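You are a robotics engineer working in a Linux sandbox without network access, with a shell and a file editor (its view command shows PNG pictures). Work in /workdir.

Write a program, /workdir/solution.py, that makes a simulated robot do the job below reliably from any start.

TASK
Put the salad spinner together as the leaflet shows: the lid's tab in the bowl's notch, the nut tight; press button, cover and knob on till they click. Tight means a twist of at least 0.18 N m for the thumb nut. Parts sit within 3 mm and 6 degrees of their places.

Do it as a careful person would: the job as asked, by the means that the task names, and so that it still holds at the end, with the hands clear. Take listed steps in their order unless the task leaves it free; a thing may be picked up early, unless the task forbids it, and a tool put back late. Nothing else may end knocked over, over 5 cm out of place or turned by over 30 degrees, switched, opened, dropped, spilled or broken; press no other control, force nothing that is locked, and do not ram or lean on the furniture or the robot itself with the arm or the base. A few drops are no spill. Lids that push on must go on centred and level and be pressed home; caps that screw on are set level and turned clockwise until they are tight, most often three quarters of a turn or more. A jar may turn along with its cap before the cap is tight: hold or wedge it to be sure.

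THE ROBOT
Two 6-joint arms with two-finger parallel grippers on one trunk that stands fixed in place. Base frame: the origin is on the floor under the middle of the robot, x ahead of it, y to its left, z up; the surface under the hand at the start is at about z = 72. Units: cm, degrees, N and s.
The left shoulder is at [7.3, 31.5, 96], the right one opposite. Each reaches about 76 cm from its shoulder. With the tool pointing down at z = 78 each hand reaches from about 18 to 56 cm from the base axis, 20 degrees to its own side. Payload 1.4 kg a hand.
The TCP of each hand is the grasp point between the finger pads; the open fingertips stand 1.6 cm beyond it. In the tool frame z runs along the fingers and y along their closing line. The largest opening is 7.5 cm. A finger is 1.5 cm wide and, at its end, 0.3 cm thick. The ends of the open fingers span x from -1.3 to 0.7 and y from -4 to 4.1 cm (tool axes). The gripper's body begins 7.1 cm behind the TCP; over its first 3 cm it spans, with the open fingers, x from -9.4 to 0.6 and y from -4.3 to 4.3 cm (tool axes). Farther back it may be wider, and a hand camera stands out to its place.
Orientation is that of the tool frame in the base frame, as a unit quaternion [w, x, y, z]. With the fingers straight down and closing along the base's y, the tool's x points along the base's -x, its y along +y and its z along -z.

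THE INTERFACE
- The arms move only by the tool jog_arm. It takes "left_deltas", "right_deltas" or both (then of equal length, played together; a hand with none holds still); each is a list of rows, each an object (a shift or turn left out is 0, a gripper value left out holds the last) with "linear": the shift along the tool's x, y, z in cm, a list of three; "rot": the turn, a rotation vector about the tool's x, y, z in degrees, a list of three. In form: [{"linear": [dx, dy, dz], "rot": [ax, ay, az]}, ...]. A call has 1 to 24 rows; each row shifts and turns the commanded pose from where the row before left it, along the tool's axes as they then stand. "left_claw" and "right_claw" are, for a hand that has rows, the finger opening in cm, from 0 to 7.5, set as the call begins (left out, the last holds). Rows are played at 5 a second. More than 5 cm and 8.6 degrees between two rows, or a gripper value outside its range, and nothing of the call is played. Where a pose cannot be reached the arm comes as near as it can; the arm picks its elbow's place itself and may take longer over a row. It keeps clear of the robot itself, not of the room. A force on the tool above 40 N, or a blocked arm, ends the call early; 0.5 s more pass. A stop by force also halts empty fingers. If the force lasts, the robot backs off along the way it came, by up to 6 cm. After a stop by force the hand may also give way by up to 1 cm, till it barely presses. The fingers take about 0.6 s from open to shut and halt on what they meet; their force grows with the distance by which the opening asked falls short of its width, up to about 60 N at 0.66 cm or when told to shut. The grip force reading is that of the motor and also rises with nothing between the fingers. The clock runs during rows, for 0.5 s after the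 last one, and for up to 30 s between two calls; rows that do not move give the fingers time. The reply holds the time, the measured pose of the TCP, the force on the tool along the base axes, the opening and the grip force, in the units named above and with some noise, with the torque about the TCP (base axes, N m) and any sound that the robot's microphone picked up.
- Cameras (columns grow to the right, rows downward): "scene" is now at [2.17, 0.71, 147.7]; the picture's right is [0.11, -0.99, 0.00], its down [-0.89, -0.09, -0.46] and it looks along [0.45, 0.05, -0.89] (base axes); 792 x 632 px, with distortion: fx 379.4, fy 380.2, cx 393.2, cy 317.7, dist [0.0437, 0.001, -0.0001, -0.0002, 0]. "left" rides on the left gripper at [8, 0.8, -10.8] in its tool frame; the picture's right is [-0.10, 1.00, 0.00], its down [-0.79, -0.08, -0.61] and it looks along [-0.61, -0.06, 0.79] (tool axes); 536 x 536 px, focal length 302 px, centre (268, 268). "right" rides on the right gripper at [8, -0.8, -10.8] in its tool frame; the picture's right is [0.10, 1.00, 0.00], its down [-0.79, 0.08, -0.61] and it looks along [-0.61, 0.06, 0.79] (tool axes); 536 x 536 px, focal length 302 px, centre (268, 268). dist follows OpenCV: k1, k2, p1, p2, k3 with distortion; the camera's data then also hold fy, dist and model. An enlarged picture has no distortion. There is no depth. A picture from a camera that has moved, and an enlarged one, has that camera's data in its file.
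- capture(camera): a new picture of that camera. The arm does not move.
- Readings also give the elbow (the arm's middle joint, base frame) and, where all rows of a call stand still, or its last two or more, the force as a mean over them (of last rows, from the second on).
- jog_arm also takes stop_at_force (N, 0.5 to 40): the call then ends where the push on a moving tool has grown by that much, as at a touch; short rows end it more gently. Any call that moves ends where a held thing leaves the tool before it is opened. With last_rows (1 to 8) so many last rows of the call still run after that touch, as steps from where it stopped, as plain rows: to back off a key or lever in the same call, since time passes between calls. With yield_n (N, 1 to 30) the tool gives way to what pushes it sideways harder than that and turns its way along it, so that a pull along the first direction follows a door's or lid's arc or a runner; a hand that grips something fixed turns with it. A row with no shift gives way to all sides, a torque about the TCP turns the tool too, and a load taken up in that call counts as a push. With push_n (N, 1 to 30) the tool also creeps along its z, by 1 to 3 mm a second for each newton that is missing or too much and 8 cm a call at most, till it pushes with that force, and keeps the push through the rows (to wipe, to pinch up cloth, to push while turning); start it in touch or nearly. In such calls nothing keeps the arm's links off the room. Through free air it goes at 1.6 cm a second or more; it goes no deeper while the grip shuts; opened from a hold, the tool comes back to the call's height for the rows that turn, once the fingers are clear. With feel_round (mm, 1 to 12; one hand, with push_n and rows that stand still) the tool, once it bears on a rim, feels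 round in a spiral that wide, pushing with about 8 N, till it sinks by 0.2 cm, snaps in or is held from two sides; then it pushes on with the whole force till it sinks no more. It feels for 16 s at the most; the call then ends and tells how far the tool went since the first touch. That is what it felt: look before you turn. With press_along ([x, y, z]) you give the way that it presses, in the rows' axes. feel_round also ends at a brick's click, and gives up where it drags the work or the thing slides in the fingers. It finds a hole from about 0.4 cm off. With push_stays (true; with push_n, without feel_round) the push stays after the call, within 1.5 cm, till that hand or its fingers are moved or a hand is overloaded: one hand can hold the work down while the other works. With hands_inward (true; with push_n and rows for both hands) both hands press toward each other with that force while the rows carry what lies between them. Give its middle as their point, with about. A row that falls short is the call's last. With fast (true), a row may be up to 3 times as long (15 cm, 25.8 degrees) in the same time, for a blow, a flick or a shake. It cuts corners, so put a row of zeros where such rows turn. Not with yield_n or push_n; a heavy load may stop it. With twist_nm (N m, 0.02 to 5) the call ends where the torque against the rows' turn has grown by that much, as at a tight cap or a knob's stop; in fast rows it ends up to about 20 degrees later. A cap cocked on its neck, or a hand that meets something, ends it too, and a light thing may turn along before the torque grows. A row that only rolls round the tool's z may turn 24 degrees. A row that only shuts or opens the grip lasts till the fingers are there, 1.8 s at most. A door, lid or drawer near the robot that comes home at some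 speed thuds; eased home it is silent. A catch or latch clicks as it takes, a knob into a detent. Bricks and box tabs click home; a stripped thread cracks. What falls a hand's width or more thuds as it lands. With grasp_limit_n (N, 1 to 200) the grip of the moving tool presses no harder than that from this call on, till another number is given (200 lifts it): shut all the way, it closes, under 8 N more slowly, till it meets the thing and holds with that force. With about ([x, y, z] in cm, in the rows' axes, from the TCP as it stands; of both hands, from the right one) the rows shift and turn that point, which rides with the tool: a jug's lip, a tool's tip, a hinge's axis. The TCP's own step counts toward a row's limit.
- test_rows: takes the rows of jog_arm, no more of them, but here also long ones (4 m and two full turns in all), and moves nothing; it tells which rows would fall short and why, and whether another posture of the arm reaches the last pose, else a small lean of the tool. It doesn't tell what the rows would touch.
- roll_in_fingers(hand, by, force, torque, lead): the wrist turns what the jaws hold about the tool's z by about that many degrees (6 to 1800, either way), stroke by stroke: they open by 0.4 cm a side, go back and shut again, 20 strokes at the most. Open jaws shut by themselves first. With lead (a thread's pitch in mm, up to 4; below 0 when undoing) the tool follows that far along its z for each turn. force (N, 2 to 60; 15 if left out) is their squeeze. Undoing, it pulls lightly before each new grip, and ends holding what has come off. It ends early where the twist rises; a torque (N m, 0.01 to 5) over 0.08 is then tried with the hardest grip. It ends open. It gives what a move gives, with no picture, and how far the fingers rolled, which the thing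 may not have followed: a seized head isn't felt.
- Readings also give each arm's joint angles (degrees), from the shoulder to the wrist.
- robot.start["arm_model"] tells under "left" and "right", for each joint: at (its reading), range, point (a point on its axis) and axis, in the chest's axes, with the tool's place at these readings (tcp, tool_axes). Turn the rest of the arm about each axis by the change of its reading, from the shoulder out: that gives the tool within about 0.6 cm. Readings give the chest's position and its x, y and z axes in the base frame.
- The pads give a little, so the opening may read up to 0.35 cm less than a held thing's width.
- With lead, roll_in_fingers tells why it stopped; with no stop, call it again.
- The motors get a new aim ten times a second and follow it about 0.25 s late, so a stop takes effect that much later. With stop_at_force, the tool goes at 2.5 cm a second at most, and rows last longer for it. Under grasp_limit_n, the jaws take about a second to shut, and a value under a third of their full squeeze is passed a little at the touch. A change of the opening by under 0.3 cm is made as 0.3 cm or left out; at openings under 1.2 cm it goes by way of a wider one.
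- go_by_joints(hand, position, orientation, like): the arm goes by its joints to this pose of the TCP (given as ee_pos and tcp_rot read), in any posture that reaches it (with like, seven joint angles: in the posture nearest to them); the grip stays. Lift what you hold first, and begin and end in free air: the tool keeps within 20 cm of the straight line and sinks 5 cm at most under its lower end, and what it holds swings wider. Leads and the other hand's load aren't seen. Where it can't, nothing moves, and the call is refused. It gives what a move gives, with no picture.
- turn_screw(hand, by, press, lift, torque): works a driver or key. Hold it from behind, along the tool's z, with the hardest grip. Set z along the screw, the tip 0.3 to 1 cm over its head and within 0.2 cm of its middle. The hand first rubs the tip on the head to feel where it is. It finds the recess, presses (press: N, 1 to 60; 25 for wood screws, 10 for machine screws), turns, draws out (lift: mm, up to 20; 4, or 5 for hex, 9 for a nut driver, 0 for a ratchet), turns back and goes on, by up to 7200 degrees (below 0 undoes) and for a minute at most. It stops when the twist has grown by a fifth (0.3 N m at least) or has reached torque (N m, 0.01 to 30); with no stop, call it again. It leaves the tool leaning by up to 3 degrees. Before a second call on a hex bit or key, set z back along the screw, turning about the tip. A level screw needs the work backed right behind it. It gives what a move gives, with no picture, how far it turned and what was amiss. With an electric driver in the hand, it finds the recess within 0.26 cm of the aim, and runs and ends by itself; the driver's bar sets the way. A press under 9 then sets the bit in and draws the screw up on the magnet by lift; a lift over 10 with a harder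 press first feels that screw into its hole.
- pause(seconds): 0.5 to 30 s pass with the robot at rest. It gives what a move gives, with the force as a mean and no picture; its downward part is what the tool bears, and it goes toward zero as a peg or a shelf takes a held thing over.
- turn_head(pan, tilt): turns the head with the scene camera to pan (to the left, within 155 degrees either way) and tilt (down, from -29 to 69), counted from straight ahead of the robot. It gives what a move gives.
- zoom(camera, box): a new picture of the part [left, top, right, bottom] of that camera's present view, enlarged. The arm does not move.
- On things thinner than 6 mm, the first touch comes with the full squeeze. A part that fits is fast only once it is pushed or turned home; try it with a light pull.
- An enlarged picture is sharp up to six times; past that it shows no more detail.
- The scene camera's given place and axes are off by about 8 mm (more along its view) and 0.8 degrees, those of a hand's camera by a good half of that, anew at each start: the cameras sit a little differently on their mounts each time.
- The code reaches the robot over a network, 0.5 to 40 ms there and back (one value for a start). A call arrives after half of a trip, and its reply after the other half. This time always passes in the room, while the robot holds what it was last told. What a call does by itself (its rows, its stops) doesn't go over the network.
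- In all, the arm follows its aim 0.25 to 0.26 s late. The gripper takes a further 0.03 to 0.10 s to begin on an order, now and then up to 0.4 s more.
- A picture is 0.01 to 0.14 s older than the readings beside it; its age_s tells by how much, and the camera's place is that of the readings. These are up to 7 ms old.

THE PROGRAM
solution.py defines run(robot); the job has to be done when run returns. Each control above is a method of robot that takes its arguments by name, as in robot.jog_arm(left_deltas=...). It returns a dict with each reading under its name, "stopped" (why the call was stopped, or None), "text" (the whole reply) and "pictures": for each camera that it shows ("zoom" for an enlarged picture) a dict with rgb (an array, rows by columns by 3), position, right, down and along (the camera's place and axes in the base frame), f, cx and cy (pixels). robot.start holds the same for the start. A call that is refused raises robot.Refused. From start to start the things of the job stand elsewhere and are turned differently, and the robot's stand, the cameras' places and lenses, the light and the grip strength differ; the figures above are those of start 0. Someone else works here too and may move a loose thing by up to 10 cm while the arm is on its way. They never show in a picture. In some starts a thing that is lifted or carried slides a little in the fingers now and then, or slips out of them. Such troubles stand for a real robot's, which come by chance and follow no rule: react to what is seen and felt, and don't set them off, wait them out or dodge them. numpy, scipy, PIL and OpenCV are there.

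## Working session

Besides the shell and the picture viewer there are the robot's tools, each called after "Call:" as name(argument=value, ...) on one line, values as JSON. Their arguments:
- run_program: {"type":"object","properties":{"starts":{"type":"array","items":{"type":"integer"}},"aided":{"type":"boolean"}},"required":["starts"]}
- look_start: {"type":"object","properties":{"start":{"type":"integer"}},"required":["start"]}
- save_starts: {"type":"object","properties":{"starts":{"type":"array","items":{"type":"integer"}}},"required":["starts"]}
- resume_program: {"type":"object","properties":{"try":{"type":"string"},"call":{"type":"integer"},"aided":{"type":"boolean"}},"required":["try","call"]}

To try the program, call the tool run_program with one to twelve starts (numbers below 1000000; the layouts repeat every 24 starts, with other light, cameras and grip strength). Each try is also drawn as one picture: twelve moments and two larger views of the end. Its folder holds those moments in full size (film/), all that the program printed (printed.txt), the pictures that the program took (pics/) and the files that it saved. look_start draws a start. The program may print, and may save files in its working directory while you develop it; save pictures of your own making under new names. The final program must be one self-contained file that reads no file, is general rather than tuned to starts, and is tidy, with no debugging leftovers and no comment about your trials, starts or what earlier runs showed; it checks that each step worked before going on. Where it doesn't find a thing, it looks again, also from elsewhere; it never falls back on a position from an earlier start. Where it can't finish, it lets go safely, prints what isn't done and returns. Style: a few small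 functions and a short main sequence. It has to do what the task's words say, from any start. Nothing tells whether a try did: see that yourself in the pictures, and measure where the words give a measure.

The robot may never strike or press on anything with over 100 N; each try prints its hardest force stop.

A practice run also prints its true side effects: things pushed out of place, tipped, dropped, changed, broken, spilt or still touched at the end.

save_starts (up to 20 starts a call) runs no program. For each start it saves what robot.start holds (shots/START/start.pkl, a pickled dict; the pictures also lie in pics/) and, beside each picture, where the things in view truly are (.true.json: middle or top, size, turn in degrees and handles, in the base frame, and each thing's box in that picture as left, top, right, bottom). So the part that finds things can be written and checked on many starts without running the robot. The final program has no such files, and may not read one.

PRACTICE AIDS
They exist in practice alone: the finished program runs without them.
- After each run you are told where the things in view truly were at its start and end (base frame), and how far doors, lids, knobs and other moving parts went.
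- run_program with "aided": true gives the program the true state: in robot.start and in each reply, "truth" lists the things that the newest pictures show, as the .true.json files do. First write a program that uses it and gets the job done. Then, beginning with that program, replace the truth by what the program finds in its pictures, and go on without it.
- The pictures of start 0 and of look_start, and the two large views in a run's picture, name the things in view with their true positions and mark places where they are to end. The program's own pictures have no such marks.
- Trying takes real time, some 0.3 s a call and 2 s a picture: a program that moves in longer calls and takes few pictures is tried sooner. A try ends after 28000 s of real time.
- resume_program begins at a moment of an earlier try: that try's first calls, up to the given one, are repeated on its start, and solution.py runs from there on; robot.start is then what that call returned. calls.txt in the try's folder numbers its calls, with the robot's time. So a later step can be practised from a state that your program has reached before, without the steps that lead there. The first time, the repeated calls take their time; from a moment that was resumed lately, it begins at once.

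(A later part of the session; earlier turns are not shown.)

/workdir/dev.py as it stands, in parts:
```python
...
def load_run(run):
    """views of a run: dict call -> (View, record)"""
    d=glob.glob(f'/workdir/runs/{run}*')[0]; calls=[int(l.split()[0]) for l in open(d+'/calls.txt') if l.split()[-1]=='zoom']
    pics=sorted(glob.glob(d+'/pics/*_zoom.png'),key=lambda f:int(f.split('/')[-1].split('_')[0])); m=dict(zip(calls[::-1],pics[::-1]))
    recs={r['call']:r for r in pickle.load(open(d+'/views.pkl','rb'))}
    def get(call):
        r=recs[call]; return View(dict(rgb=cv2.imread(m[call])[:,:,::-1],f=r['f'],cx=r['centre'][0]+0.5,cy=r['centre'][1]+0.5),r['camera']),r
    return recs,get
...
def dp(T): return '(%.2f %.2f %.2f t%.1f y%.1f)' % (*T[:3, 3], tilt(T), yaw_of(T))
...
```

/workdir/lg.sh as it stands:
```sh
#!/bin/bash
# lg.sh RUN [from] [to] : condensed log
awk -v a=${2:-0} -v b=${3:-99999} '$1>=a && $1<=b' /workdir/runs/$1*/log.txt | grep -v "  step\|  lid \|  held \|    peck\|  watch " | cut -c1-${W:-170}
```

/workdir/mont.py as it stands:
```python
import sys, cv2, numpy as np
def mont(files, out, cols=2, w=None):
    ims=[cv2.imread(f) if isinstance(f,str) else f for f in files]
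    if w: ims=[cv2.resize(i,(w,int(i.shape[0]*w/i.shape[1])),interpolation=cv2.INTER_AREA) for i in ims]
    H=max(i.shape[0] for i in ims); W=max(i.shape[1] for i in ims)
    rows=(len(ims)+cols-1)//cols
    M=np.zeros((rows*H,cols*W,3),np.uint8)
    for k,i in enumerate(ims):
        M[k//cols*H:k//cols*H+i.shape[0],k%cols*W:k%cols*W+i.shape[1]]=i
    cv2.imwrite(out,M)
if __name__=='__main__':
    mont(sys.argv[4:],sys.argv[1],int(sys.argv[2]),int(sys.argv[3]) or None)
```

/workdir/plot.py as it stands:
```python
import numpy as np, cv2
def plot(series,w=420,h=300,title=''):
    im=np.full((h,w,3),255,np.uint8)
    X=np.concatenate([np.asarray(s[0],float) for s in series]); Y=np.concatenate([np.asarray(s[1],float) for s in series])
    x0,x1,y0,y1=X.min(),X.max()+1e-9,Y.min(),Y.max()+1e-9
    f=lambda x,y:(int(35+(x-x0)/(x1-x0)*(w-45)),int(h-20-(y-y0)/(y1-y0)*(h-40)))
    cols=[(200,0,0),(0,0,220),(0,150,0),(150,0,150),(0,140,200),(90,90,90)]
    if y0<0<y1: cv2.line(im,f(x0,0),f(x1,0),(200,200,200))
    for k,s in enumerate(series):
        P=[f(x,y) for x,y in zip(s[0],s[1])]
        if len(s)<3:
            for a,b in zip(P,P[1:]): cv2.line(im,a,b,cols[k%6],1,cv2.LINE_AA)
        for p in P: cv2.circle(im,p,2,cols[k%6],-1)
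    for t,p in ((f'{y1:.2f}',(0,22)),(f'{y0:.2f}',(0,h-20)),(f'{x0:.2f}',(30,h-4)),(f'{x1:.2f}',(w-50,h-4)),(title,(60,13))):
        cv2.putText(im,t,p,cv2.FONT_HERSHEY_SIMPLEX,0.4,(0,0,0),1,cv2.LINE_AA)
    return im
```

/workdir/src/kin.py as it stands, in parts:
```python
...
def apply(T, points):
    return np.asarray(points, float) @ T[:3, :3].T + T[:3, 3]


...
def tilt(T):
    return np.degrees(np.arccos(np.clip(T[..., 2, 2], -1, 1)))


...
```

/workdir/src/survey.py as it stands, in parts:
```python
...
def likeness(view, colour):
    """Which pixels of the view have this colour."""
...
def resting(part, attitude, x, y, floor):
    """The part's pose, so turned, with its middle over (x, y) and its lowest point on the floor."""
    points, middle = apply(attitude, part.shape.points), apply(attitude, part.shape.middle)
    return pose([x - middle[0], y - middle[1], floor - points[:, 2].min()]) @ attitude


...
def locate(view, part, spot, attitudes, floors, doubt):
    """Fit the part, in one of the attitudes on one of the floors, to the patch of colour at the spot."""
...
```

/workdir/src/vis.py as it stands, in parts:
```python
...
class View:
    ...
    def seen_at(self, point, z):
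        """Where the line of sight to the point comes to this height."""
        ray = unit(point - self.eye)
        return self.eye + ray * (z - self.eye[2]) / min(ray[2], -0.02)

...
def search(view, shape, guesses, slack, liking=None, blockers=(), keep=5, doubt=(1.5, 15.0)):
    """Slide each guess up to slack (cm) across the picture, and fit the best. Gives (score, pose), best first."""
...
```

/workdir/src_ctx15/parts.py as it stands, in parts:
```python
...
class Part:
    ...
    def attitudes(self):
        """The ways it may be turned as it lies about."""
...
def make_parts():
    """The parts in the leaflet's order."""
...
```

Call:
run_program(starts=[196,197,198,199,200,201,202,203,204,205,206,207])

```text
start 196: the program ran to its end; ended at 1382 s after 1078 calls; force stops 0; side effects: none; picture: runs/072_start196/film.png
truly, at the start (base frame, cm): spinner basket middle [58.3, -29.1, 76.5], turned -92.0 degrees; drive plate middle [61.3, -51.0, 75.2], turned 43.0 degrees; spinner lid middle [57.1, 18.4, 76.0], turned -83.0 degrees; bearing bush middle [40.5, 11.2, 73.5], turned -11.0 degrees; small gear middle [38.9, 30.7, 73.6], turned 14.0 degrees; large gear middle [38.7, 21.7, 74.6], turned -100.0 degrees; crank arm middle [38.0, -33.9, 73.8], turned -88.0 degrees; brake button middle [46.0, 33.8, 74.0], turned 62.0 degrees; gear cover middle [43.0, -23.2, 74.4], turned -6.0 degrees; thumb nut middle [36.7, -56.3, 72.7], turned -163.0 degrees; crank knob middle [55.9, 37.3, 74.0], turned 167.0 degrees; right drying board middle [53.5, -38.9, 72.4], turned -92.0 degrees; left drying board middle [52.2, 22.9, 72.4], turned -83.0 degrees
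truly, at the end (base frame, cm): spinner basket middle [54.7, -7.3, 76.6], turned -85.0 degrees; spinner lid middle [54.3, -7.4, 84.4], turned -92.0 degrees; bearing bush middle [54.6, -7.4, 82.3], turned 9.0 degrees; small gear middle [54.6, -7.4, 83.9], turned -6.0 degrees; large gear middle [54.5, -10.8, 84.8], turned -179.0 degrees; crank arm middle [54.7, -13.4, 87.0], turned -86.0 degrees; brake button middle [54.8, -1.4, 83.5], turned 16.0 degrees; gear cover middle [54.5, -9.4, 83.8], turned -92.0 degrees; thumb nut middle [54.4, -10.8, 87.3], turned -112.0 degrees; crank knob middle [54.9, -16.3, 88.3], turned 174.0 degrees; right drying board middle [53.5, -38.9, 72.4], turned -92.0 degrees
The bush: it does not sit right. Trying again.
The spinner is together.
real time 1930 s, cpu 199 s, calls 1078

start 197: the program ran to its end; ended at 1493 s after 1122 calls; force stops 0; side effects: none; picture: runs/072_start197/film.png
truly, at the start (base frame, cm): spinner basket middle [57.0, -18.0, 76.5], turned -90.0 degrees; drive plate middle [55.4, -42.8, 75.2], turned 14.0 degrees; spinner lid middle [56.8, 25.5, 76.0], turned -90.0 degrees; bearing bush middle [37.0, 25.0, 73.2], turned -50.0 degrees; small gear middle [40.2, 46.6, 73.3], turned -159.0 degrees; large gear middle [36.5, 36.7, 74.3], turned -46.0 degrees; crank arm middle [37.0, -44.4, 73.9], turned 75.0 degrees; brake button middle [57.5, 48.5, 73.2], turned 22.0 degrees; gear cover middle [37.4, 2.7, 73.6], turned -53.0 degrees; thumb nut middle [41.2, -30.9, 73.5], turned -124.0 degrees; crank knob middle [57.8, 43.4, 74.0], turned 15.0 degrees; right drying board middle [52.5, -28.0, 72.4], turned -90.0 degrees; spinner bowl middle [55.0, 3.0, 76.9], turned -90.0 degrees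; left drying board middle [52.5, 30.5, 72.4], turned -90.0 degrees
truly, at the end (base frame, cm): spinner basket middle [54.7, 2.7, 76.6], turned -62.0 degrees; drive plate middle [54.7, 2.7, 82.1], turned 58.0 degrees; spinner lid middle [54.5, 2.7, 84.4], turned -94.0 degrees; bearing bush middle [54.6, 2.7, 82.3], turned -90.0 degrees; small gear middle [54.7, 2.7, 83.9], turned 65.0 degrees; large gear middle [54.5, -0.8, 84.8], turned -97.0 degrees; crank arm middle [54.1, -3.3, 87.0], turned -100.0 degrees; brake button middle [55.1, 8.7, 83.5], turned -21.0 degrees; gear cover middle [54.6, 0.6, 83.8], turned -94.0 degrees; thumb nut middle [54.5, -0.8, 87.3], turned -155.0 degrees; crank knob middle [53.6, -6.2, 88.2], turned -72.0 degrees
The lid: it is not where it was. Trying again.
The spinner is together.
real time 2003 s, cpu 233 s, calls 1122

start 198: the program ran to its end; ended at 1348 s after 1041 calls; force stops 0; side effects: none; picture: runs/072_start198/film.png
truly, at the start (base frame, cm): spinner basket middle [57.4, -24.0, 76.5], turned -87.0 degrees; drive plate middle [58.6, -45.8, 75.2], turned -112.0 degrees; spinner lid middle [56.8, 20.5, 76.0], turned -90.0 degrees; bearing bush middle [42.6, 14.8, 73.5], turned -133.0 degrees; small gear middle [45.0, 41.7, 73.3], turned -172.0 degrees; large gear middle [36.2, 31.1, 74.3], turned -15.0 degrees; crank arm middle [41.3, -38.0, 74.1], turned -18.0 degrees; brake button middle [45.5, 36.1, 74.0], turned 99.0 degrees; gear cover middle [35.8, -20.0, 74.2], turned -34.0 degrees; thumb nut middle [37.1, -44.8, 72.7], turned 158.0 degrees; crank knob middle [50.5, 33.6, 74.0], turned 77.0 degrees; spinner bowl middle [55.0, -2.0, 76.9], turned -90.0 degrees; right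 drying board middle [53.5, -34.2, 72.4], turned -87.0 degrees; left drying board middle [52.5, 25.5, 72.4], turned -90.0 degrees
truly, at the end (base frame, cm): spinner basket middle [54.7, -2.3, 76.6], turned -74.0 degrees; spinner lid middle [54.5, -2.3, 84.4], turned -92.0 degrees; bearing bush middle [54.7, -2.3, 82.3], turned -148.0 degrees; small gear middle [54.7, -2.3, 83.9], turned 33.0 degrees; large gear middle [54.7, -5.8, 84.8], turned -91.0 degrees; crank arm middle [54.8, -8.4, 87.0], turned -87.0 degrees; brake button middle [54.8, 3.7, 83.5], turned 53.0 degrees; gear cover middle [54.6, -4.4, 83.8], turned -91.0 degrees; thumb nut middle [54.6, -5.8, 87.3], turned -169.0 degrees; crank knob middle [54.9, -11.3, 88.3], turned 13.0 degrees
The spinner is together.
real time 1897 s, cpu 189 s, calls 1041

start 199: the program ran to its end; ended at 2313 s after 2116 calls; force stops 0; side effects: none; picture: runs/072_start199/film.png
truly, at the start (base frame, cm): spinner basket middle [57.0, -33.0, 76.5], turned -90.0 degrees; drive plate middle [54.3, -53.4, 75.2], turned 2.0 degrees; spinner lid middle [58.0, 15.7, 76.0], turned -88.0 degrees; bearing bush middle [41.0, 6.0, 73.5], turned -76.0 degrees; small gear middle [44.1, 13.1, 73.6], turned -85.0 degrees; large gear middle [42.3, 22.7, 74.6], turned -88.0 degrees; crank arm middle [40.1, -38.0, 74.1], turned -49.0 degrees; brake button middle [45.5, 31.6, 74.0], turned -86.0 degrees; gear cover middle [35.1, -24.9, 74.0], turned 51.0 degrees; thumb nut middle [37.1, -55.6, 73.3], turned -63.0 degrees; crank knob middle [64.2, 29.9, 74.0], turned -133.0 degrees; right drying board middle [52.5, -43.0, 72.4], turned -90.0 degrees; left drying board middle [53.6, 20.6, 72.4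], turned -88.0 degrees
truly, at the end (base frame, cm): spinner basket middle [54.8, -12.4, 76.6], turned -68.0 degrees; spinner lid middle [54.6, -12.4, 84.4], turned -90.0 degrees; bearing bush middle [54.8, -12.4, 82.3], turned -93.0 degrees; small gear middle [54.9, -12.4, 83.9], turned -127.0 degrees; large gear middle [54.8, -15.9, 84.8], turned -119.0 degrees; crank arm middle [53.6, -18.2, 87.0], turned -121.0 degrees; brake button middle [54.8, -6.4, 83.5], turned -114.0 degrees; gear cover middle [54.8, -14.5, 83.8], turned -90.0 degrees; thumb nut middle [54.8, -15.9, 87.3], turned -56.0 degrees; crank knob middle [52.1, -20.7, 88.3], turned -151.0 degrees; right drying board middle [52.5, -43.0, 72.4], turned -90.0 degrees
The crank: it does not sit right. Trying again.
The crank: the fingers missed it. Trying again.
The crank: it has slipped. Trying again.
The crank: it does not sit right. Trying again.
The crank: it does not sit right. Trying again.
The spinner is together.
real time 2952 s, cpu 387 s, calls 2116

start 200: the program ran to its end; ended at 1444 s after 1065 calls; force stops 0; side effects: none; picture: runs/072_start200/film.png
truly, at the start (base frame, cm): spinner basket middle [57.0, -33.0, 76.5], turned -88.0 degrees; drive plate middle [66.6, -57.0, 75.2], turned 60.0 degrees; spinner lid middle [61.2, 9.8, 76.0], turned -2.0 degrees; bearing bush middle [41.2, 22.3, 73.5], turned 117.0 degrees; small gear middle [40.0, 4.8, 73.6], turned 166.0 degrees; large gear middle [39.4, 29.2, 74.6], turned 74.0 degrees; crank arm middle [37.8, -41.2, 74.1], turned -40.0 degrees; brake button middle [46.7, 24.8, 74.0], turned -72.0 degrees; gear cover middle [37.3, -13.5, 73.6], turned -62.0 degrees; thumb nut middle [40.2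, -57.6, 73.5], turned -137.0 degrees; crank knob middle [63.7, 23.8, 74.0], turned 144.0 degrees; right drying board middle [52.9, -43.2, 72.4], turned -88.0 degrees; left drying board middle [52.5, 15.5, 72.4], turned -90.0 degrees
truly, at the end (base frame, cm): spinner basket middle [54.5, -12.4, 76.6], turned -62.0 degrees; spinner lid middle [54.1, -12.4, 84.4], turned -95.0 degrees; bearing bush middle [54.4, -12.5, 82.3], turned 52.0 degrees; small gear middle [54.4, -12.5, 83.9], turned 93.0 degrees; large gear middle [53.9, -15.9, 84.8], turned -12.0 degrees; crank arm middle [53.3, -18.5, 87.0], turned -105.0 degrees; brake button middle [54.9, -6.5, 83.5], turned -106.0 degrees; gear cover middle [54.1, -14.5, 83.8], turned -95.0 degrees; thumb nut middle [54.0, -15.9, 87.3], turned -103.0 degrees; crank knob middle [52.6, -21.3, 88.3], turned -149.0 degrees; right drying board middle [52.9, -43.2, 72.4], turned -88.0 degrees
The spinner is together.
real time 1907 s, cpu 204 s, calls 1065

start 201: the program ran to its end; ended at 314 s after 218 calls; force stops 0; side effects: none; picture: runs/072_start201/film.png
truly, at the start (base frame, cm): spinner basket middle [60.4, -14.8, 76.5], turned -91.0 degrees; drive plate middle [63.3, -37.0, 75.2], turned 72.0 degrees; spinner lid middle [57.4, 30.5, 76.0], turned -87.0 degrees; bearing bush middle [39.1, 23.3, 73.5], turned -177.0 degrees; small gear middle [44.1, 51.0, 73.3], turned -127.0 degrees; large gear middle [36.9, 46.4, 74.4], turned -20.0 degrees; crank arm middle [38.7, -41.0, 74.1], turned 64.0 degrees; brake button middle [43.7, 29.3, 74.0], turned 161.0 degrees; gear cover middle [37.6, 12.6, 73.6], turned -73.0 degrees; thumb nut middle [41.5, -33.1, 73.5], turned -89.0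 degrees; crank knob middle [56.1, 46.1, 74.0], turned 90.0 degrees; right drying board middle [52.1, -24.4, 72.4], turned -89.0 degrees; spinner bowl middle [55.0, 8.0, 76.9], turned -90.0 degrees; left drying board middle [52.9, 35.3, 72.4], turned -87.0 degrees
truly, at the end (base frame, cm): spinner basket middle [55.0, 7.9, 76.6], turned -71.0 degrees; drive plate middle [63.3, -37.0, 75.2], turned 72.0 degrees; spinner lid middle [57.4, 30.5, 76.0], turned -87.0 degrees; bearing bush middle [39.1, 23.3, 73.5], turned -177.0 degrees; small gear middle [44.1, 51.0, 73.3], turned -127.0 degrees; large gear middle [36.9, 46.4, 74.4], turned -20.0 degrees; crank arm middle [38.7, -41.0, 74.1], turned 64.0 degrees; brake button middle [43.7, 29.3, 74.0], turned 161.0 degrees; gear cover middle [37.6, 12.6, 73.6], turned -73.0 degrees; thumb nut middle [41.5, -33.1, 73.5], turned -89.0 degrees; crank knob middle [56.1, 46.1, 74.0], turned 90.0 degrees
The drive plate: it is not where it was. Trying again.
The drive plate: it is not where it was. Trying again.
The drive plate: it is not where it was. Trying again.
The drive plate: it is not where it was. Trying again.
The drive plate: it is not where it was. Trying again.
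The drive plate: it is not where it was. Trying again.
The drive plate: it is not where it was. Trying again.
The drive plate: it is not where it was. Trying again.
The drive plate: it is not where it was. Trying again.
The drive plate: it is not where it was. Trying again.
Stopped: no way was found to mount the drive plate
Not done: drive plate, lid, bush, small gear, large gear, button, cover, crank, nut, knob, tightening the nut
real time 643 s, cpu 129 s, calls 218

start 202: the program ran to its end; ended at 1540 s after 1142 calls; force stops 0; side effects: none; picture: runs/072_start202/film.png
truly, at the start (base frame, cm): spinner basket middle [55.0, -22.9, 76.5], turned -91.0 degrees; drive plate middle [62.7, -43.9, 75.2], turned 155.0 degrees; spinner lid middle [55.8, 19.9, 76.0], turned -89.0 degrees; bearing bush middle [36.0, 12.1, 73.1], turned 132.0 degrees; small gear middle [42.8, 18.6, 73.6], turned 121.0 degrees; large gear middle [39.7, 30.0, 74.6], turned -91.0 degrees; crank arm middle [39.2, -22.8, 74.1], turned 142.0 degrees; brake button middle [42.8, 46.0, 73.2], turned 43.0 degrees; gear cover middle [35.4, -11.5, 74.0], turned 4.0 degrees; thumb nut middle [36.2, -38.8, 73.5], turned -36.0 degrees; crank knob middle [61.7, 33.6, 74.0], turned 73.0 degrees; left drying board middle [51.5, 24.9, 72.4], turned -89.0 degrees; spinner bowl middle [55.0, -2.0, 76.9], turned -90.0 degrees; right drying board middle [50.4, -32.9, 72.4], turned -91.0 degrees
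truly, at the end (base frame, cm): spinner basket middle [54.2, -2.3, 76.6], turned -67.0 degrees; drive plate middle [54.3, -2.3, 82.1], turned -150.0 degrees; spinner lid middle [54.1, -2.4, 84.4], turned -90.0 degrees; bearing bush middle [54.3, -2.4, 82.3], turned 78.0 degrees; small gear middle [54.3, -2.3, 83.9], turned 128.0 degrees; large gear middle [54.2, -5.9, 84.8], turned -98.0 degrees; crank arm middle [54.0, -8.5, 87.0], turned -95.0 degrees; brake button middle [54.3, 3.6, 83.5], turned -31.0 degrees; gear cover middle [54.3, -4.5, 83.8], turned -90.0 degrees; thumb nut middle [54.3, -5.9, 87.3], turned -2.0 degrees; crank knob middle [53.8, -11.4, 88.3], turned -25.0 degrees; right drying board middle [50.4, -32.9, 72.4], turned -91.0 degrees
The large gear: it is not where it was. Trying again.
The spinner is together.
real time 1923 s, cpu 208 s, calls 1142

start 203: the program ran to its end; ended at 701 s after 630 calls; force stops 0; side effects: none; picture: runs/072_start203/film.png
truly, at the start (base frame, cm): spinner basket middle [59.7, -25.4, 76.5], turned 95.0 degrees; drive plate middle [64.4, -46.1, 75.2], turned -162.0 degrees; spinner lid middle [58.5, 20.3, 76.0], turned -88.0 degrees; bearing bush middle [37.0, 13.6, 72.7], turned -71.0 degrees; small gear middle [41.1, 18.8, 73.6], turned 97.0 degrees; large gear middle [42.7, 27.2, 74.6], turned -88.0 degrees; crank arm middle [36.9, -33.5, 74.1], turned 69.0 degrees; brake button middle [43.9, 37.5, 74.0], turned -119.0 degrees; gear cover middle [39.5, -21.0, 74.4], turned 126.0 degrees; thumb nut middle [38.5, -50.1, 73.5], turned -105.0 degrees; crank knob middle [56.0, 39.7, 73.9], turned -145.0 degrees; right drying board middle [51.7, -35.5, 72.4], turned -89.0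 degrees; left drying board middle [54.0, 25.1, 72.4], turned -88.0 degrees
truly, at the end (base frame, cm): spinner basket middle [55.0, -1.9, 76.6], turned 114.0 degrees; spinner lid middle [54.8, -2.0, 84.4], turned -89.0 degrees; bearing bush middle [55.0, -2.0, 82.3], turned -86.0 degrees; small gear middle [55.0, -2.0, 83.9], turned 60.0 degrees; large gear middle [55.0, -5.5, 84.8], turned -89.0 degrees; crank arm middle [36.9, -33.5, 74.1], turned 69.0 degrees; brake button middle [54.9, 4.0, 83.5], turned -164.0 degrees; gear cover middle [55.0, -4.1, 83.8], turned -89.0 degrees; thumb nut middle [38.5, -50.1, 73.5], turned -105.0 degrees; crank knob middle [56.0, 39.7, 73.9], turned -145.0 degrees; right drying board middle [51.7, -35.5, 72.4], turned -89.0 degrees
The lid: it is not where it was. Trying again.
The crank: it is out of reach. Trying again.
The crank: it is out of reach. Trying again.
The crank: it is out of reach. Trying again.
The crank: it is out of reach. Trying again.
The crank: it is out of reach. Trying again.
The crank: it is out of reach. Trying again.
The crank: it is out of reach. Trying again.
The crank: it is out of reach. Trying again.
The crank: it is out of reach. Trying again.
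The crank: it is out of reach. Trying again.
Stopped: no way was found to mount the crank
Not done: crank, nut, knob, tightening the nut
real time 1017 s, cpu 170 s, calls 630

start 204: the program ran to its end; ended at 1617 s after 1224 calls; force stops 0; side effects: none; picture: runs/072_start204/film.png
truly, at the start (base frame, cm): spinner basket middle [57.0, -13.0, 76.5], turned -90.0 degrees; drive plate middle [60.1, -34.6, 75.2], turned -13.0 degrees; spinner lid middle [58.5, 32.8, 76.0], turned -86.0 degrees; bearing bush middle [38.4, 27.6, 72.8], turned -114.0 degrees; small gear middle [41.7, 54.3, 73.2], turned 0.0 degrees; large gear middle [49.3, 47.9, 74.6], turned -3.0 degrees; crank arm middle [41.8, -41.1, 74.1], turned 80.0 degrees; brake button middle [43.4, 33.7, 74.0], turned 166.0 degrees; gear cover middle [36.0, 5.4, 73.6], turned 72.0 degrees; thumb nut middle [38.8, -29.6, 73.5], turned -36.0 degrees; crank knob middle [55.8, 51.0, 74.0], turned 43.0 degrees; left drying board middle [53.8, 37.5, 72.4], turned -86.0 degrees; spinner bowl middle [55.0, 8.0, 76.9], turned -90.0 degrees; right drying board middle [52.5, -23.0, 72.4], turned -90.0 degrees
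truly, at the end (base frame, cm): spinner basket middle [54.7, 7.7, 76.6], turned -164.0 degrees; spinner lid middle [54.5, 7.7, 84.4], turned -90.0 degrees; bearing bush middle [54.7, 7.7, 82.3], turned 177.0 degrees; small gear middle [54.7, 7.8, 83.9], turned 20.0 degrees; large gear middle [54.8, 4.3, 84.8], turned -36.0 degrees; crank arm middle [56.8, 2.6, 87.0], turned -39.0 degrees; brake button middle [54.8, 13.7, 83.5], turned 141.0 degrees; gear cover middle [54.7, 5.7, 83.8], turned -90.0 degrees; thumb nut middle [54.7, 4.3, 87.3], turned -72.0 degrees; crank knob middle [59.1, 0.8, 88.2], turned -158.0 degrees
The crank: it is not where it was. Trying again.
The spinner is together.
real time 2064 s, cpu 246 s, calls 1224

start 205: the program ran to its end; ended at 1481 s after 1133 calls; force stops 0; side effects: none; picture: runs/072_start205/film.png
truly, at the start (base frame, cm): spinner basket middle [60.2, -22.7, 76.5], turned -80.0 degrees; drive plate middle [65.5, -47.5, 75.2], turned 130.0 degrees; spinner lid middle [56.8, 20.5, 76.0], turned -90.0 degrees; bearing bush middle [41.3, 13.0, 73.5], turned -90.0 degrees; small gear middle [45.6, 33.5, 73.6], turned -163.0 degrees; large gear middle [43.6, 42.2, 74.3], turned -13.0 degrees; crank arm middle [39.8, -31.3, 74.1], turned 16.0 degrees; brake button middle [43.7, 26.7, 74.0], turned 21.0 degrees; gear cover middle [34.9, -18.1, 74.2], turned 117.0 degrees; thumb nut middle [38.0, -51.8, 73.3], turned -113.0 degrees; crank knob middle [54.0, 43.2, 73.2], turned 65.0 degrees; right drying board middle [52.5, -33.8, 72.4], turned -87.0 degrees; left drying board middle [52.5, 25.5, 72.4], turned -90.0 degrees
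truly, at the end (base frame, cm): spinner basket middle [54.6, -2.4, 76.6], turned -56.0 degrees; spinner lid middle [54.5, -2.5, 84.4], turned -91.0 degrees; bearing bush middle [54.6, -2.4, 82.3], turned -88.0 degrees; small gear middle [54.6, -2.4, 83.9], turned -174.0 degrees; large gear middle [54.7, -6.0, 84.8], turned -91.0 degrees; crank arm middle [54.8, -8.6, 87.0], turned -88.0 degrees; brake button middle [54.8, 3.5, 83.5], turned 3.0 degrees; gear cover middle [54.7, -4.5, 83.8], turned -90.0 degrees; thumb nut middle [54.7, -5.9, 87.3], turned -116.0 degrees; crank knob middle [54.9, -11.5, 88.3], turned 2.0 degrees
The spinner is together.
real time 1960 s, cpu 204 s, calls 1133

start 206: the program ran to its end; ended at 1328 s after 999 calls; force stops 0; side effects: none; picture: runs/072_start206/film.png
truly, at the start (base frame, cm): spinner basket middle [57.0, -33.0, 76.5], turned -90.0 degrees; drive plate middle [56.7, -54.3, 75.2], turned -173.0 degrees; spinner lid middle [55.8, 13.3, 76.0], turned -88.0 degrees; bearing bush middle [46.1, 29.3, 73.5], turned 57.0 degrees; small gear middle [39.5, 9.1, 73.6], turned 77.0 degrees; large gear middle [36.5, 22.4, 74.6], turned 3.0 degrees; crank arm middle [38.3, -44.7, 74.1], turned -178.0 degrees; brake button middle [39.4, 31.3, 74.0], turned -154.0 degrees; gear cover middle [36.1, -30.7, 74.2], turned -1.0 degrees; thumb nut middle [42.0, -49.5, 73.5], turned 142.0 degrees; crank knob middle [55.4, 29.3, 74.0], turned -179.0 degrees; left drying board middle [51.3, 18.1, 72.4], turned -88.0 degrees; spinner bowl middle [55.0, -12.0, 76.9], turned -90.0 degrees; right drying board middle [52.5, -43.0, 72.4], turned -90.0 degrees
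truly, at the end (base frame, cm): spinner basket middle [54.5, -12.3, 76.6], turned -68.0 degrees; spinner lid middle [54.3, -12.4, 84.4], turned -91.0 degrees; bearing bush middle [54.5, -12.3, 82.3], turned -5.0 degrees; small gear middle [54.5, -12.3, 83.9], turned 67.0 degrees; large gear middle [54.4, -15.9, 84.8], turned -8.0 degrees; crank arm middle [53.9, -18.4, 87.0], turned -101.0 degrees; brake button middle [54.6, -6.4, 83.5], turned 169.0 degrees; gear cover middle [54.4, -14.4, 83.8], turned -91.0 degrees; thumb nut middle [54.4, -15.8, 87.3], turned 167.0 degrees; crank knob middle [53.3, -21.3, 88.3], turned 171.0 degrees; right drying board middle [52.5, -43.0, 72.4], turned -90.0 degrees
The spinner is together.
real time 1838 s, cpu 183 s, calls 999

start 207: the program ran to its end; ended at 1603 s after 1214 calls; force stops 0; side effects: none; picture: runs/072_start207/film.png
truly, at the start (base frame, cm): spinner basket middle [56.8, -33.0, 76.5], turned -88.0 degrees; drive plate middle [58.7, -55.5, 75.2], turned 106.0 degrees; spinner lid middle [58.8, 11.6, 76.0], turned -89.0 degrees; bearing bush middle [39.2, 2.3, 73.2], turned 96.0 degrees; small gear middle [43.4, 10.8, 73.6], turned -89.0 degrees; large gear middle [49.3, 28.7, 74.6], turned 179.0 degrees; crank arm middle [40.5, -40.3, 74.1], turned 58.0 degrees; brake button middle [42.3, 37.4, 73.2], turned -83.0 degrees; gear cover middle [35.0, -21.8, 74.0], turned 90.0 degrees; thumb nut middle [36.2, -51.9, 72.7], turned -180.0 degrees; crank knob middle [64.5, 28.6, 74.0], turned 52.0 degrees; spinner bowl middle [55.0, -12.0, 76.9], turned -90.0 degrees
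truly, at the end (base frame, cm): spinner basket middle [54.5, -12.3, 76.6], turned -72.0 degrees; spinner lid middle [54.3, -12.4, 84.4], turned -94.0 degrees; bearing bush middle [54.5, -12.4, 82.3], turned 16.0 degrees; small gear middle [54.5, -12.3, 83.9], turned -115.0 degrees; large gear middle [54.3, -15.9, 84.8], turned 81.0 degrees; crank arm middle [53.9, -18.5, 87.0], turned -99.0 degrees; brake button middle [54.8, -6.4, 83.5], turned -180.0 degrees; gear cover middle [54.3, -14.5, 83.8], turned -94.0 degrees; thumb nut middle [54.2, -15.9, 87.3], turned -153.0 degrees; crank knob middle [53.5, -21.3, 88.3], turned 169.0 degrees; right drying board middle [52.6, -43.1, 72.4], turned -88.0 degrees
The basket: it is not where it was. Trying again.
The cover: the right arm stopped (right hand): the arm was blocked; the commanded pose is now the measured one. Trying again.
The spinner is together.
real time 2019 s, cpu 219 s, calls 1214
```

```bash
cd /workdir; W=220 ./lg.sh 072_start201 0 40 | grep -i "plate\|lid\|basket" | head -20; W=220 ./lg.sh 072_start201 120 160 | head -30; echo; W=220 ./lg.sh 072_start203 0 40 | grep crank;  W=220 ./lg.sh 072_start203 585 612
```

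```text
   8   10   find basket [ 62.4 -13.5  76. ] 0.90 (61.77 -13.75 71.82 t0.3 y-0.7)
  10   10   find drive plate [56.1 33.6 73.7] 0.19 (56.28 30.55 72.58 t11.8 y79.1)
  11   10   find drive plate [ 42.6 -60.   73.7] 0.13 (41.60 -57.36 67.63 t6.3 y-2.6)
  12   10   find drive plate [ 65.1 -37.5  73.7] 0.68 (64.70 -35.83 72.86 t0.3 y72.4)
  13   10   find drive plate [40.5 -9.6 73.7] 0.16 (38.66 -4.38 70.19 t3.1 y1.5)
  14   10   find drive plate [ 77.7 -68.7  73.7] 0.17 (78.26 -67.97 71.98 t2.3 y1.5)
  15   10   find drive plate [60.3 10.2 73.7] 0.19 (57.49 9.61 69.03 t3.2 y29.3)
  17   10   find lid [55.8 33.3 73.8] 0.72 (58.39 31.52 73.07 t0.3 y-86.9)
 122  142   INSPECT basket 0.78 (55.70 8.79 72.88 t0.0 y16.9) [0.12 0.04 0.16] yaw -0.08
 122  142 == checkpoint basket real 322 cpu 53
 123  142   track basket 0.77 [ 0.07 -0.07 -0.    0.01 -0.08 -0.  ]
 123  142   mark (55.66 8.78 72.02 t0.2 y-88.2)
 124  142   refind drive plate 0.68 (64.32 -36.02 73.85 t0.0 y72.4)
 126  142   find drive plate [ 43.2 -60.6  73.7] 0.14 (40.86 -55.67 71.41 t3.0 y-0.7)
 127  142   find drive plate [44.7 39.3 73.7] 0.10 (46.72 36.21 71.06 t5.6 y72.9)
 128  142   find drive plate [ 65.1 -36.9  73.7] 0.66 (64.36 -36.04 73.80 t0.0 y72.4)
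 129  142   find drive plate [77.7 10.8 73.7] 0.25 (76.32 14.91 72.21 t9.8 y13.7)
 130  142   find drive plate [ 77.7 -69.6  73.7] 0.15 (77.25 -68.65 72.93 t2.0 y44.5)
 132  142   find drive plate [ 43.2 -60.6  73.7] 0.76 (39.44 -45.22 85.98 t54.3 y-0.4)
 132  142   plan drive plate right home cost 0.60 q [-40.26  25.95  10.36 -41.32  22.48 -29.65] [ 38.55  57.44 -27.33 -72.13  -5.12  -2.81] grip [-0.44  0.76  2.16]
 136  170   sight drive plate 0.15 (40.54 -45.15 87.31 t50.9 y45.8) [  1.1    0.07   1.33  -4.49  36.8  -25.63]
 136  170   MISHAP drive plate it is not where it was
 139  175   track basket 0.77 [-0.    0.02 -0.    0.19 -0.09 -0.  ]
 139  175   mark (55.66 8.80 72.02 t0.2 y-88.0)
 140  175   refind drive plate 0.75 (41.17 -44.37 87.14 t54.3 y-0.8)
 140  175   plan drive plate right home cost 0.89 q [-32.85  37.88 -13.55 -15.74   7.07 -55.16] [ 38.52  57.45 -27.35 -72.14  -4.96  -2.65] grip [0.   0.88 2.16]
 144  183   sight drive plate 0.14 (41.17 -44.01 87.88 t55.7 y-0.7) [-0.01  0.36  0.74  1.13  4.13  2.28]
 144  183   MISHAP drive plate it is not where it was
 147  188   track basket 0.77 [ 0.   -0.   -0.    0.18 -0.1  -0.  ]
 147  188   mark (55.66 8.80 72.02 t0.2 y-88.0)
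 148  188   refind drive plate 0.77 (42.49 -44.84 86.46 t54.3 y-0.9)
 148  188   plan drive plate right home cost 1.12 q [-42.5   27.68  13.88 -54.56  42.12 -11.01] [ 38.52  57.46 -27.36 -72.14  -4.96  -2.65] grip [-0.76  0.44  2.16]
 152  196   sight drive plate 0.18 (42.82 -46.80 86.25 t45.6 y43.9) [  0.33  -1.96  -0.21  -6.72  29.11 -31.85]
 152  196   MISHAP drive plate it is not where it was
 155  201   track basket 0.77 [ 0.01 -0.02 -0.    0.   -0.25  0.  ]
 155  201   mark (55.68 8.78 72.02 t0.2 y-88.0)
 156  201   refind drive plate 0.76 (43.06 -45.65 85.33 t54.3 y-1.0)
 156  201   plan drive plate right home cost 1.33 q [-37.35  32.68   1.46 -40.05  21.7  -33.07] [ 38.5   57.46 -27.35 -72.14  -4.94  -2.63] grip [-0.44  0.76  2.16]

  18    9   find crank [ 46.2 -67.2  73.2] 0.43 (49.94 -66.80 76.92 t161.3 y119.1)
  19    9   find crank [ 37.8 -32.7  73.2] 0.91 (36.12 -34.94 74.23 t178.9 y-122.3)
 585  660   press 6 [1.5, -0.4, 10.6] [-0.12, 0.04, -0.02] dq [-0.07  0.3  -0.19  0.21  0.01 -0.  ]
 586  661   press 9 [2.9, -0.1, 12.8] [-0.1, 0.11, -0.04] dq [-0.1   0.48 -0.29  0.33 -0.09  0.09]
 587  662   press 12 [1.6, -0.5, 14.4] [-0.04, 0.09, -0.02] dq [-0.01  0.61 -0.28  0.42 -0.2   0.1 ]
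 588  662   press 15 [0.9, 0.2, 16.9] [0.0, 0.12, -0.04] dq [-0.04  0.71 -0.29  0.61 -0.18  0.1 ]
 589  663   press 18 [1.9, 0.4, 19.5] [0.01, 0.06, -0.05] dq [-0.04  0.85  0.    0.63 -0.27  0.09]
 590  664   press 21 [1.3, 0.5, 21.3] [0.08, 0.09, -0.02] dq [-0.02  0.88  0.19  0.5  -0.28  0.1 ]
 591  664    REPLY go_by_joints ['heard: snap']
 591  664   press 24 [2.1, -0.1, 24.1] [0.01, 0.25, 0.14] dq [-0.01  1.07  0.21  0.52 -0.4   0.1 ]
 597  669   INSPECT cover 0.87 (55.12 -3.04 82.29 t0.1 y-88.8) [0.05 0.02 0.09] yaw -0.73
 600  678 == checkpoint cover real 929 cpu 147
 601  678   track lid 0.79 [-0.04 -0.02 -0.    0.03 -0.01 -0.18]
 602  678   refind crank 0.90 (36.06 -34.88 74.36 t178.5 y-114.7)
 602  678   swivel False 0 0 (55.02 -1.07 82.31 t0.0 y-89.6)
 603  678   MISHAP crank it is out of reach
 604  678   track lid 0.80 [-0.    0.    0.    0.03 -0.   -0.  ]
 605  678   refind crank 0.90 (36.43 -35.27 73.52 t178.7 y-22.4)
 605  678   swivel False 0 0 (55.02 -1.07 82.31 t0.0 y-89.6)
 606  678   MISHAP crank it is out of reach
 607  678   track lid 0.80 [ 0.    0.    0.    0.03  0.   -0.  ]
 608  678   refind crank 0.91 (36.41 -35.24 73.57 t178.9 y-18.9)
 608  678   swivel False 0 0 (55.02 -1.07 82.31 t0.0 y-89.6)
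 609  678   MISHAP crank it is out of reach
 610  678   track lid 0.80 [-0.   -0.   -0.    0.03 -0.    0.  ]
 611  678   refind crank 0.90 (36.40 -35.23 73.59 t179.0 y-16.9)
 611  678   swivel False 0 0 (55.02 -1.07 82.31 t0.0 y-89.6)
 612  678   MISHAP crank it is out of reach
```

```bash
cd /workdir && cat sheet.py | head -20; python - <<'E'
import cv2,numpy as np,glob
fs=['runs/072_start201/v0124_*','runs/072_start201/v0132_*','runs/072_start201/v0012_*','runs/072_start203/v0019_*','runs/072_start203/v0602_*','runs/072_start203/v0605_*']
ims=[cv2.resize(cv2.imread(glob.glob(f)[0]),(495,395)) for f in fs]
cv2.imwrite('v/a.png',np.r_[np.concatenate(ims[:3],1),np.concatenate(ims[3:],1)])
E
```

```text
# sheet.py DIR cols size n n n ... : contact sheet of a try's own pictures
import sys,cv2,glob,numpy as np
d,cols,size=sys.argv[1],int(sys.argv[2]),int(sys.argv[3]); ims=[]
for n in sys.argv[4:]:
    f=glob.glob('runs/%s/pics/%03d_*.png'%(d,int(n)))[0]; im=cv2.resize(cv2.imread(f),(size,size),interpolation=cv2.INTER_AREA)
    cv2.putText(im,n,(4,18),0,0.6,(0,0,255),2); ims.append(im)
while len(ims)%cols: ims.append(ims[0]*0)
cv2.imwrite('v/a.png',np.vstack([np.hstack(ims[k:k+cols]) for k in range(0,len(ims),cols)]))
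```

View /workdir/v/a.png

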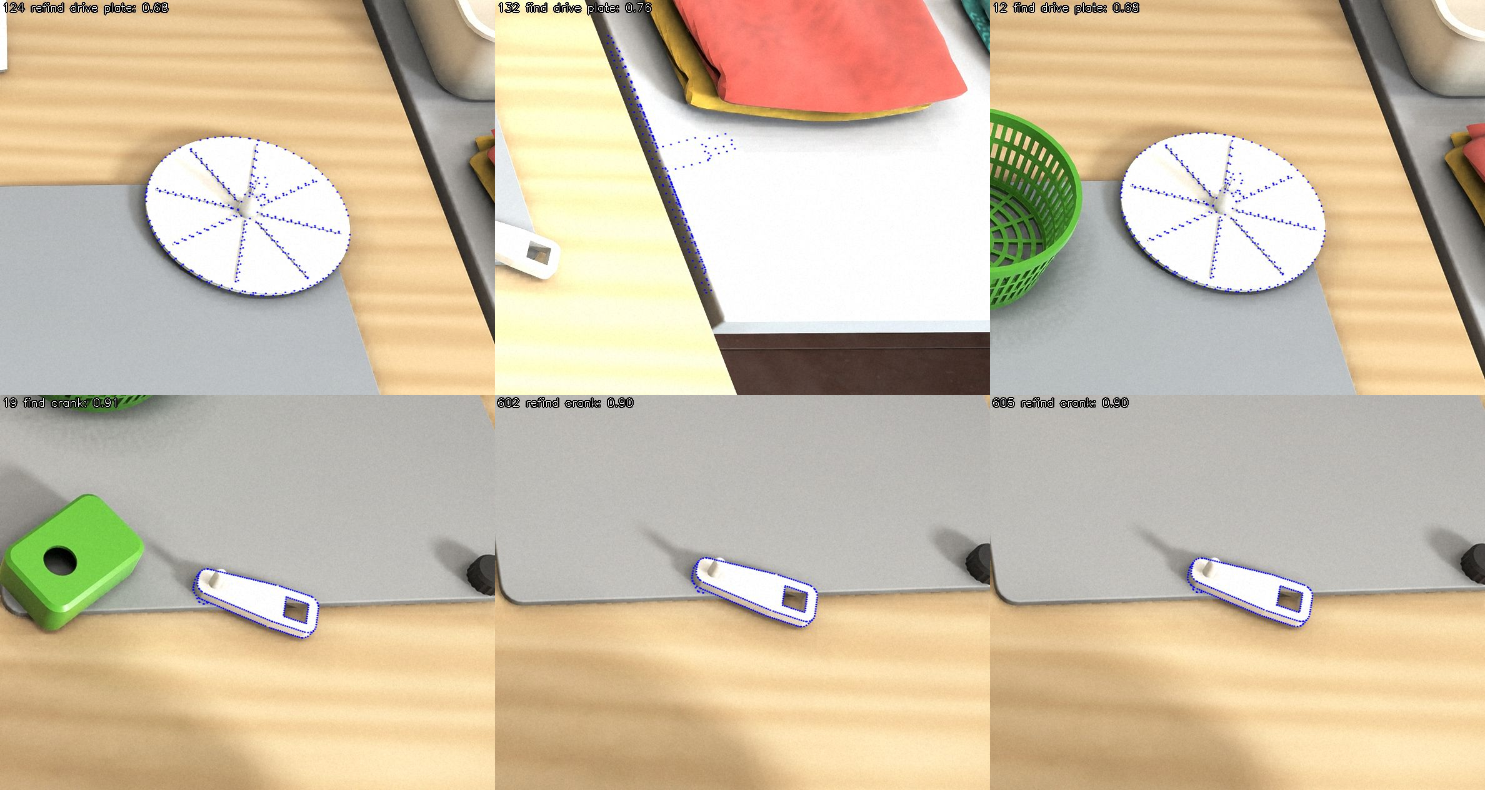

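```bash
cd /workdir && cat > an76.py <<'E'
from dev import *
parts=make_parts(); part=parts['crank']
recs,get=load_run('072_start203')
for c in (19,602):
    view,r=get(c); spot=np.array([37.8,-32.7,73.2])
    att=part.attitudes()
    for nm,sel in (('up',[a for a in att if tilt(a)<40]),('down',[a for a in att if tilt(a)>140]),('all',att)):
        s,T=locate(view,part,spot,sel,(72.4,),(0.5,15)); print(c,nm,len(sel),'%.2f'%s,dp(T))
    guesses=[resting(part,a,*view.seen_at(spot,apply(resting(part,a,0,0,72.4),part.shape.middle)[2])[:2],72.4) for a in att]
    fits=search(view,part.shape,guesses,min(4.0, 0.8 + 0.7 * part.shape.radius),likeness(view,'white'),(),10,(0.5,15))
    print([('%.2f'%s,dp(T)) for s,T in fits])
E
python an76.py; for s in 197 202 203 204 207; do echo == $s; grep -B2 -A6 "MISHAP.*not where" runs/072_start$s/log.txt | grep -v "track\|mark\|swivel" | cut -c1-130 | head -7; done
```

```text
19 up 168 0.87 (36.26 -35.08 73.03 t0.5 y69.3)
19 down 168 0.91 (36.12 -34.94 74.23 t178.9 y-122.3)
19 all 480 0.91 (36.12 -34.94 74.23 t178.9 y-122.3)
[('0.91', '(36.05 -34.87 74.40 t178.5 y-110.6)'), ('0.91', '(36.04 -34.86 74.41 t178.4 y-127.5)'), ('0.90', '(36.06 -34.88 74.37 t178.6 y-112.8)'), ('0.90', '(36.04 -34.86 74.41 t178.5 y-89.4)'), ('0.76', '(36.32 -35.23 73.73 t172.6 y-130.3)'), ('0.73', '(35.46 -34.21 75.75 t169.3 y-130.1)'), ('0.68', '(35.34 -34.02 76.06 t160.8 y-122.9)'), ('0.66', '(35.66 -34.68 74.21 t14.6 y60.3)'), ('0.43', '(35.80 -34.71 74.48 t156.0 y84.0)'), ('0.34', '(36.00 -35.00 73.47 t19.3 y61.1)'), ('0.06', '(34.96 -32.45 72.32 t1.1 y0.7)')]
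602 up 168 0.88 (36.28 -35.10 72.98 t0.5 y69.2)
602 down 168 0.92 (36.19 -35.01 74.08 t179.2 y-159.4)
602 all 480 0.88 (36.36 -35.19 72.81 t0.8 y68.9)
[('0.91', '(36.04 -34.86 74.41 t178.4 y-127.6)'), ('0.91', '(36.06 -34.88 74.37 t178.6 y-114.1)'), ('0.91', '(36.06 -34.88 74.36 t178.5 y-112.4)'), ('0.87', '(36.47 -35.31 72.56 t1.2 y68.7)'), ('0.74', '(36.34 -35.25 73.67 t171.5 y-128.7)'), ('0.72', '(35.44 -34.21 75.77 t168.4 y-128.8)'), ('0.71', '(35.31 -34.13 76.04 t162.0 y-121.4)'), ('0.68', '(35.58 -34.66 74.36 t17.6 y58.5)'), ('0.44', '(35.79 -34.69 74.51 t157.5 y86.6)'), ('0.37', '(35.98 -35.02 73.69 t26.3 y58.9)'), ('0.08', '(34.98 -32.53 72.42 t2.3 y-0.7)')]
== 197
 172  193   plan lid left home cost 0.17 q [ -5.97  46.61   0.39 -77.72 -12.29 -18.74] [-32.2   52.04 -29.93 -54.96   0.7    4.51]
 176  204   sight lid 0.19 (55.88 24.67 74.60 t8.6 y-86.4) [-1.15 -0.36  0.68  6.44  5.65  3.71]
 176  204   MISHAP lid it is not where it was
 180  213   refind lid 0.14 (56.91 24.06 73.74 t5.3 y-94.3)
 182  213   find lid [51.3 28.8 73.8] 0.82 (50.30 29.53 73.91 t0.0 y-89.3)
 182  213   plan lid left home cost 0.73 q [  -4.56   31.93   30.81 -100.49    2.6     6.82] [-35.95  51.29 -27.48 -56.1   19.27  
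 186  224   sight lid 0.82 (49.95 29.22 73.54 t1.3 y-89.1) [-0.35 -0.31 -0.37  0.56  1.15  0.2 ]
== 202
 361  425   plan large gear left home cost 0.61 q [   6.05   24.36   58.56 -121.26  -15.29  -16.26] [-38.96  54.69 -31.96 -60.26  
 365  434   sight large gear 0.10 (40.52 27.67 74.13 t3.7 y-0.6) [ 0.94 -3.4   1.71 -2.44  2.42 -0.41]
 365  434   MISHAP large gear it is not where it was
 369  440   refind large gear 0.10 (41.01 29.07 73.28 t4.0 y-0.5)
 371  440   find large gear [41.1 25.2 73.5] 0.81 (40.90 25.09 73.34 t0.2 y0.2)
 371  440   plan large gear left home cost 0.85 q [   1.28   28.24   47.28 -106.02  -29.37  -38.24] [-34.46  52.22 -26.93 -65.41  
 375  452   sight large gear 0.79 (41.06 25.37 72.75 t0.9 y-0.2) [-0.32 -0.04  0.34  1.07 -0.09 -0.36]
== 203
 174  194   plan lid left home cost 0.16 q [-12.47  46.54   4.91 -93.34  -9.02 -11.77] [-38.02  50.96 -24.6  -69.02   6.76   7.31]
 179  207   sight lid 0.18 (58.44 20.40 76.76 t1.8 y-80.4) [ 0.   -0.87  2.84  1.05 -1.45  7.12]
 179  207   MISHAP lid it is not where it was
 184  216   refind lid 0.11 (58.55 21.24 73.91 t2.2 y-88.2)
 186  216   find lid [55.5 26.1 73.8] 0.83 (56.05 26.18 73.92 t0.0 y-87.0)
 186  216   plan lid left home cost 0.92 q [ -6.71  41.49  14.63 -97.16 -12.25 -15.96] [-38.02  50.96 -24.6  -69.02   6.76   7.31]
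 190  228   sight lid 0.79 (55.70 26.28 73.52 t0.6 y-87.1) [-0.35  0.1  -0.4   0.55  0.02 -0.1 ]
== 204
 704  812   sight crank 0.93 (35.50 2.07 72.21 t0.8 y-151.6) [-0.13  0.07 -0.2  -0.34 -0.28 -1.13]
 708  816   sight crank 0.07 (36.45 1.73 73.50 t3.7 y-153.9) [ 0.95 -0.34  1.3  -0.39 -3.24 -2.28]
 708  816   MISHAP crank it is not where it was
 713  825   refind crank 0.05 (36.48 3.84 72.98 t3.5 y-153.1)
 715  825   find crank [33.   9.9 73.2] 0.84 (35.68 10.30 72.52 t3.5 y-170.8)
 715  825   plan crank left home cost 2.89 q [-29.33  25.08  43.79 -83.75 -30.13 -60.84] [-34.64  49.5  -31.38 -53.42  11.11  18.4
 720  839   sight crank 0.95 (35.61 10.00 72.04 t0.6 y-171.1) [-0.09 -0.3  -0.45 -3.81 -1.39 -0.34]
== 207
  70   88   sight basket 0.90 (57.56 -32.37 72.68 t0.8 y3.2) [-0.34 -0.24 -0.12 -0.79  0.11 -0.  ]
  74   94   sight basket 0.21 (57.56 -31.10 72.50 t2.1 y-2.1) [ 0.    1.28 -0.18  0.76  2.03 -0.03]
  74   94   MISHAP basket it is not where it was
  78  100   refind basket 0.24 (55.40 -33.67 71.48 t3.4 y-2.1)
  80  100   find basket [ 53.4 -32.7  76. ] 0.90 (52.22 -32.47 72.80 t0.0 y-2.0)
  80  100   plan basket right home cost 0.22 q [-17.16  30.21  25.86 -95.73  10.54  11.79] [ 10.12  39.09  10.07 -89.65   4.36   4
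  84  111   sight basket 0.87 (51.91 -32.53 72.67 t0.7 y-2.3) [-0.32 -0.07 -0.13 -0.65  0.08 -0.  ]
```

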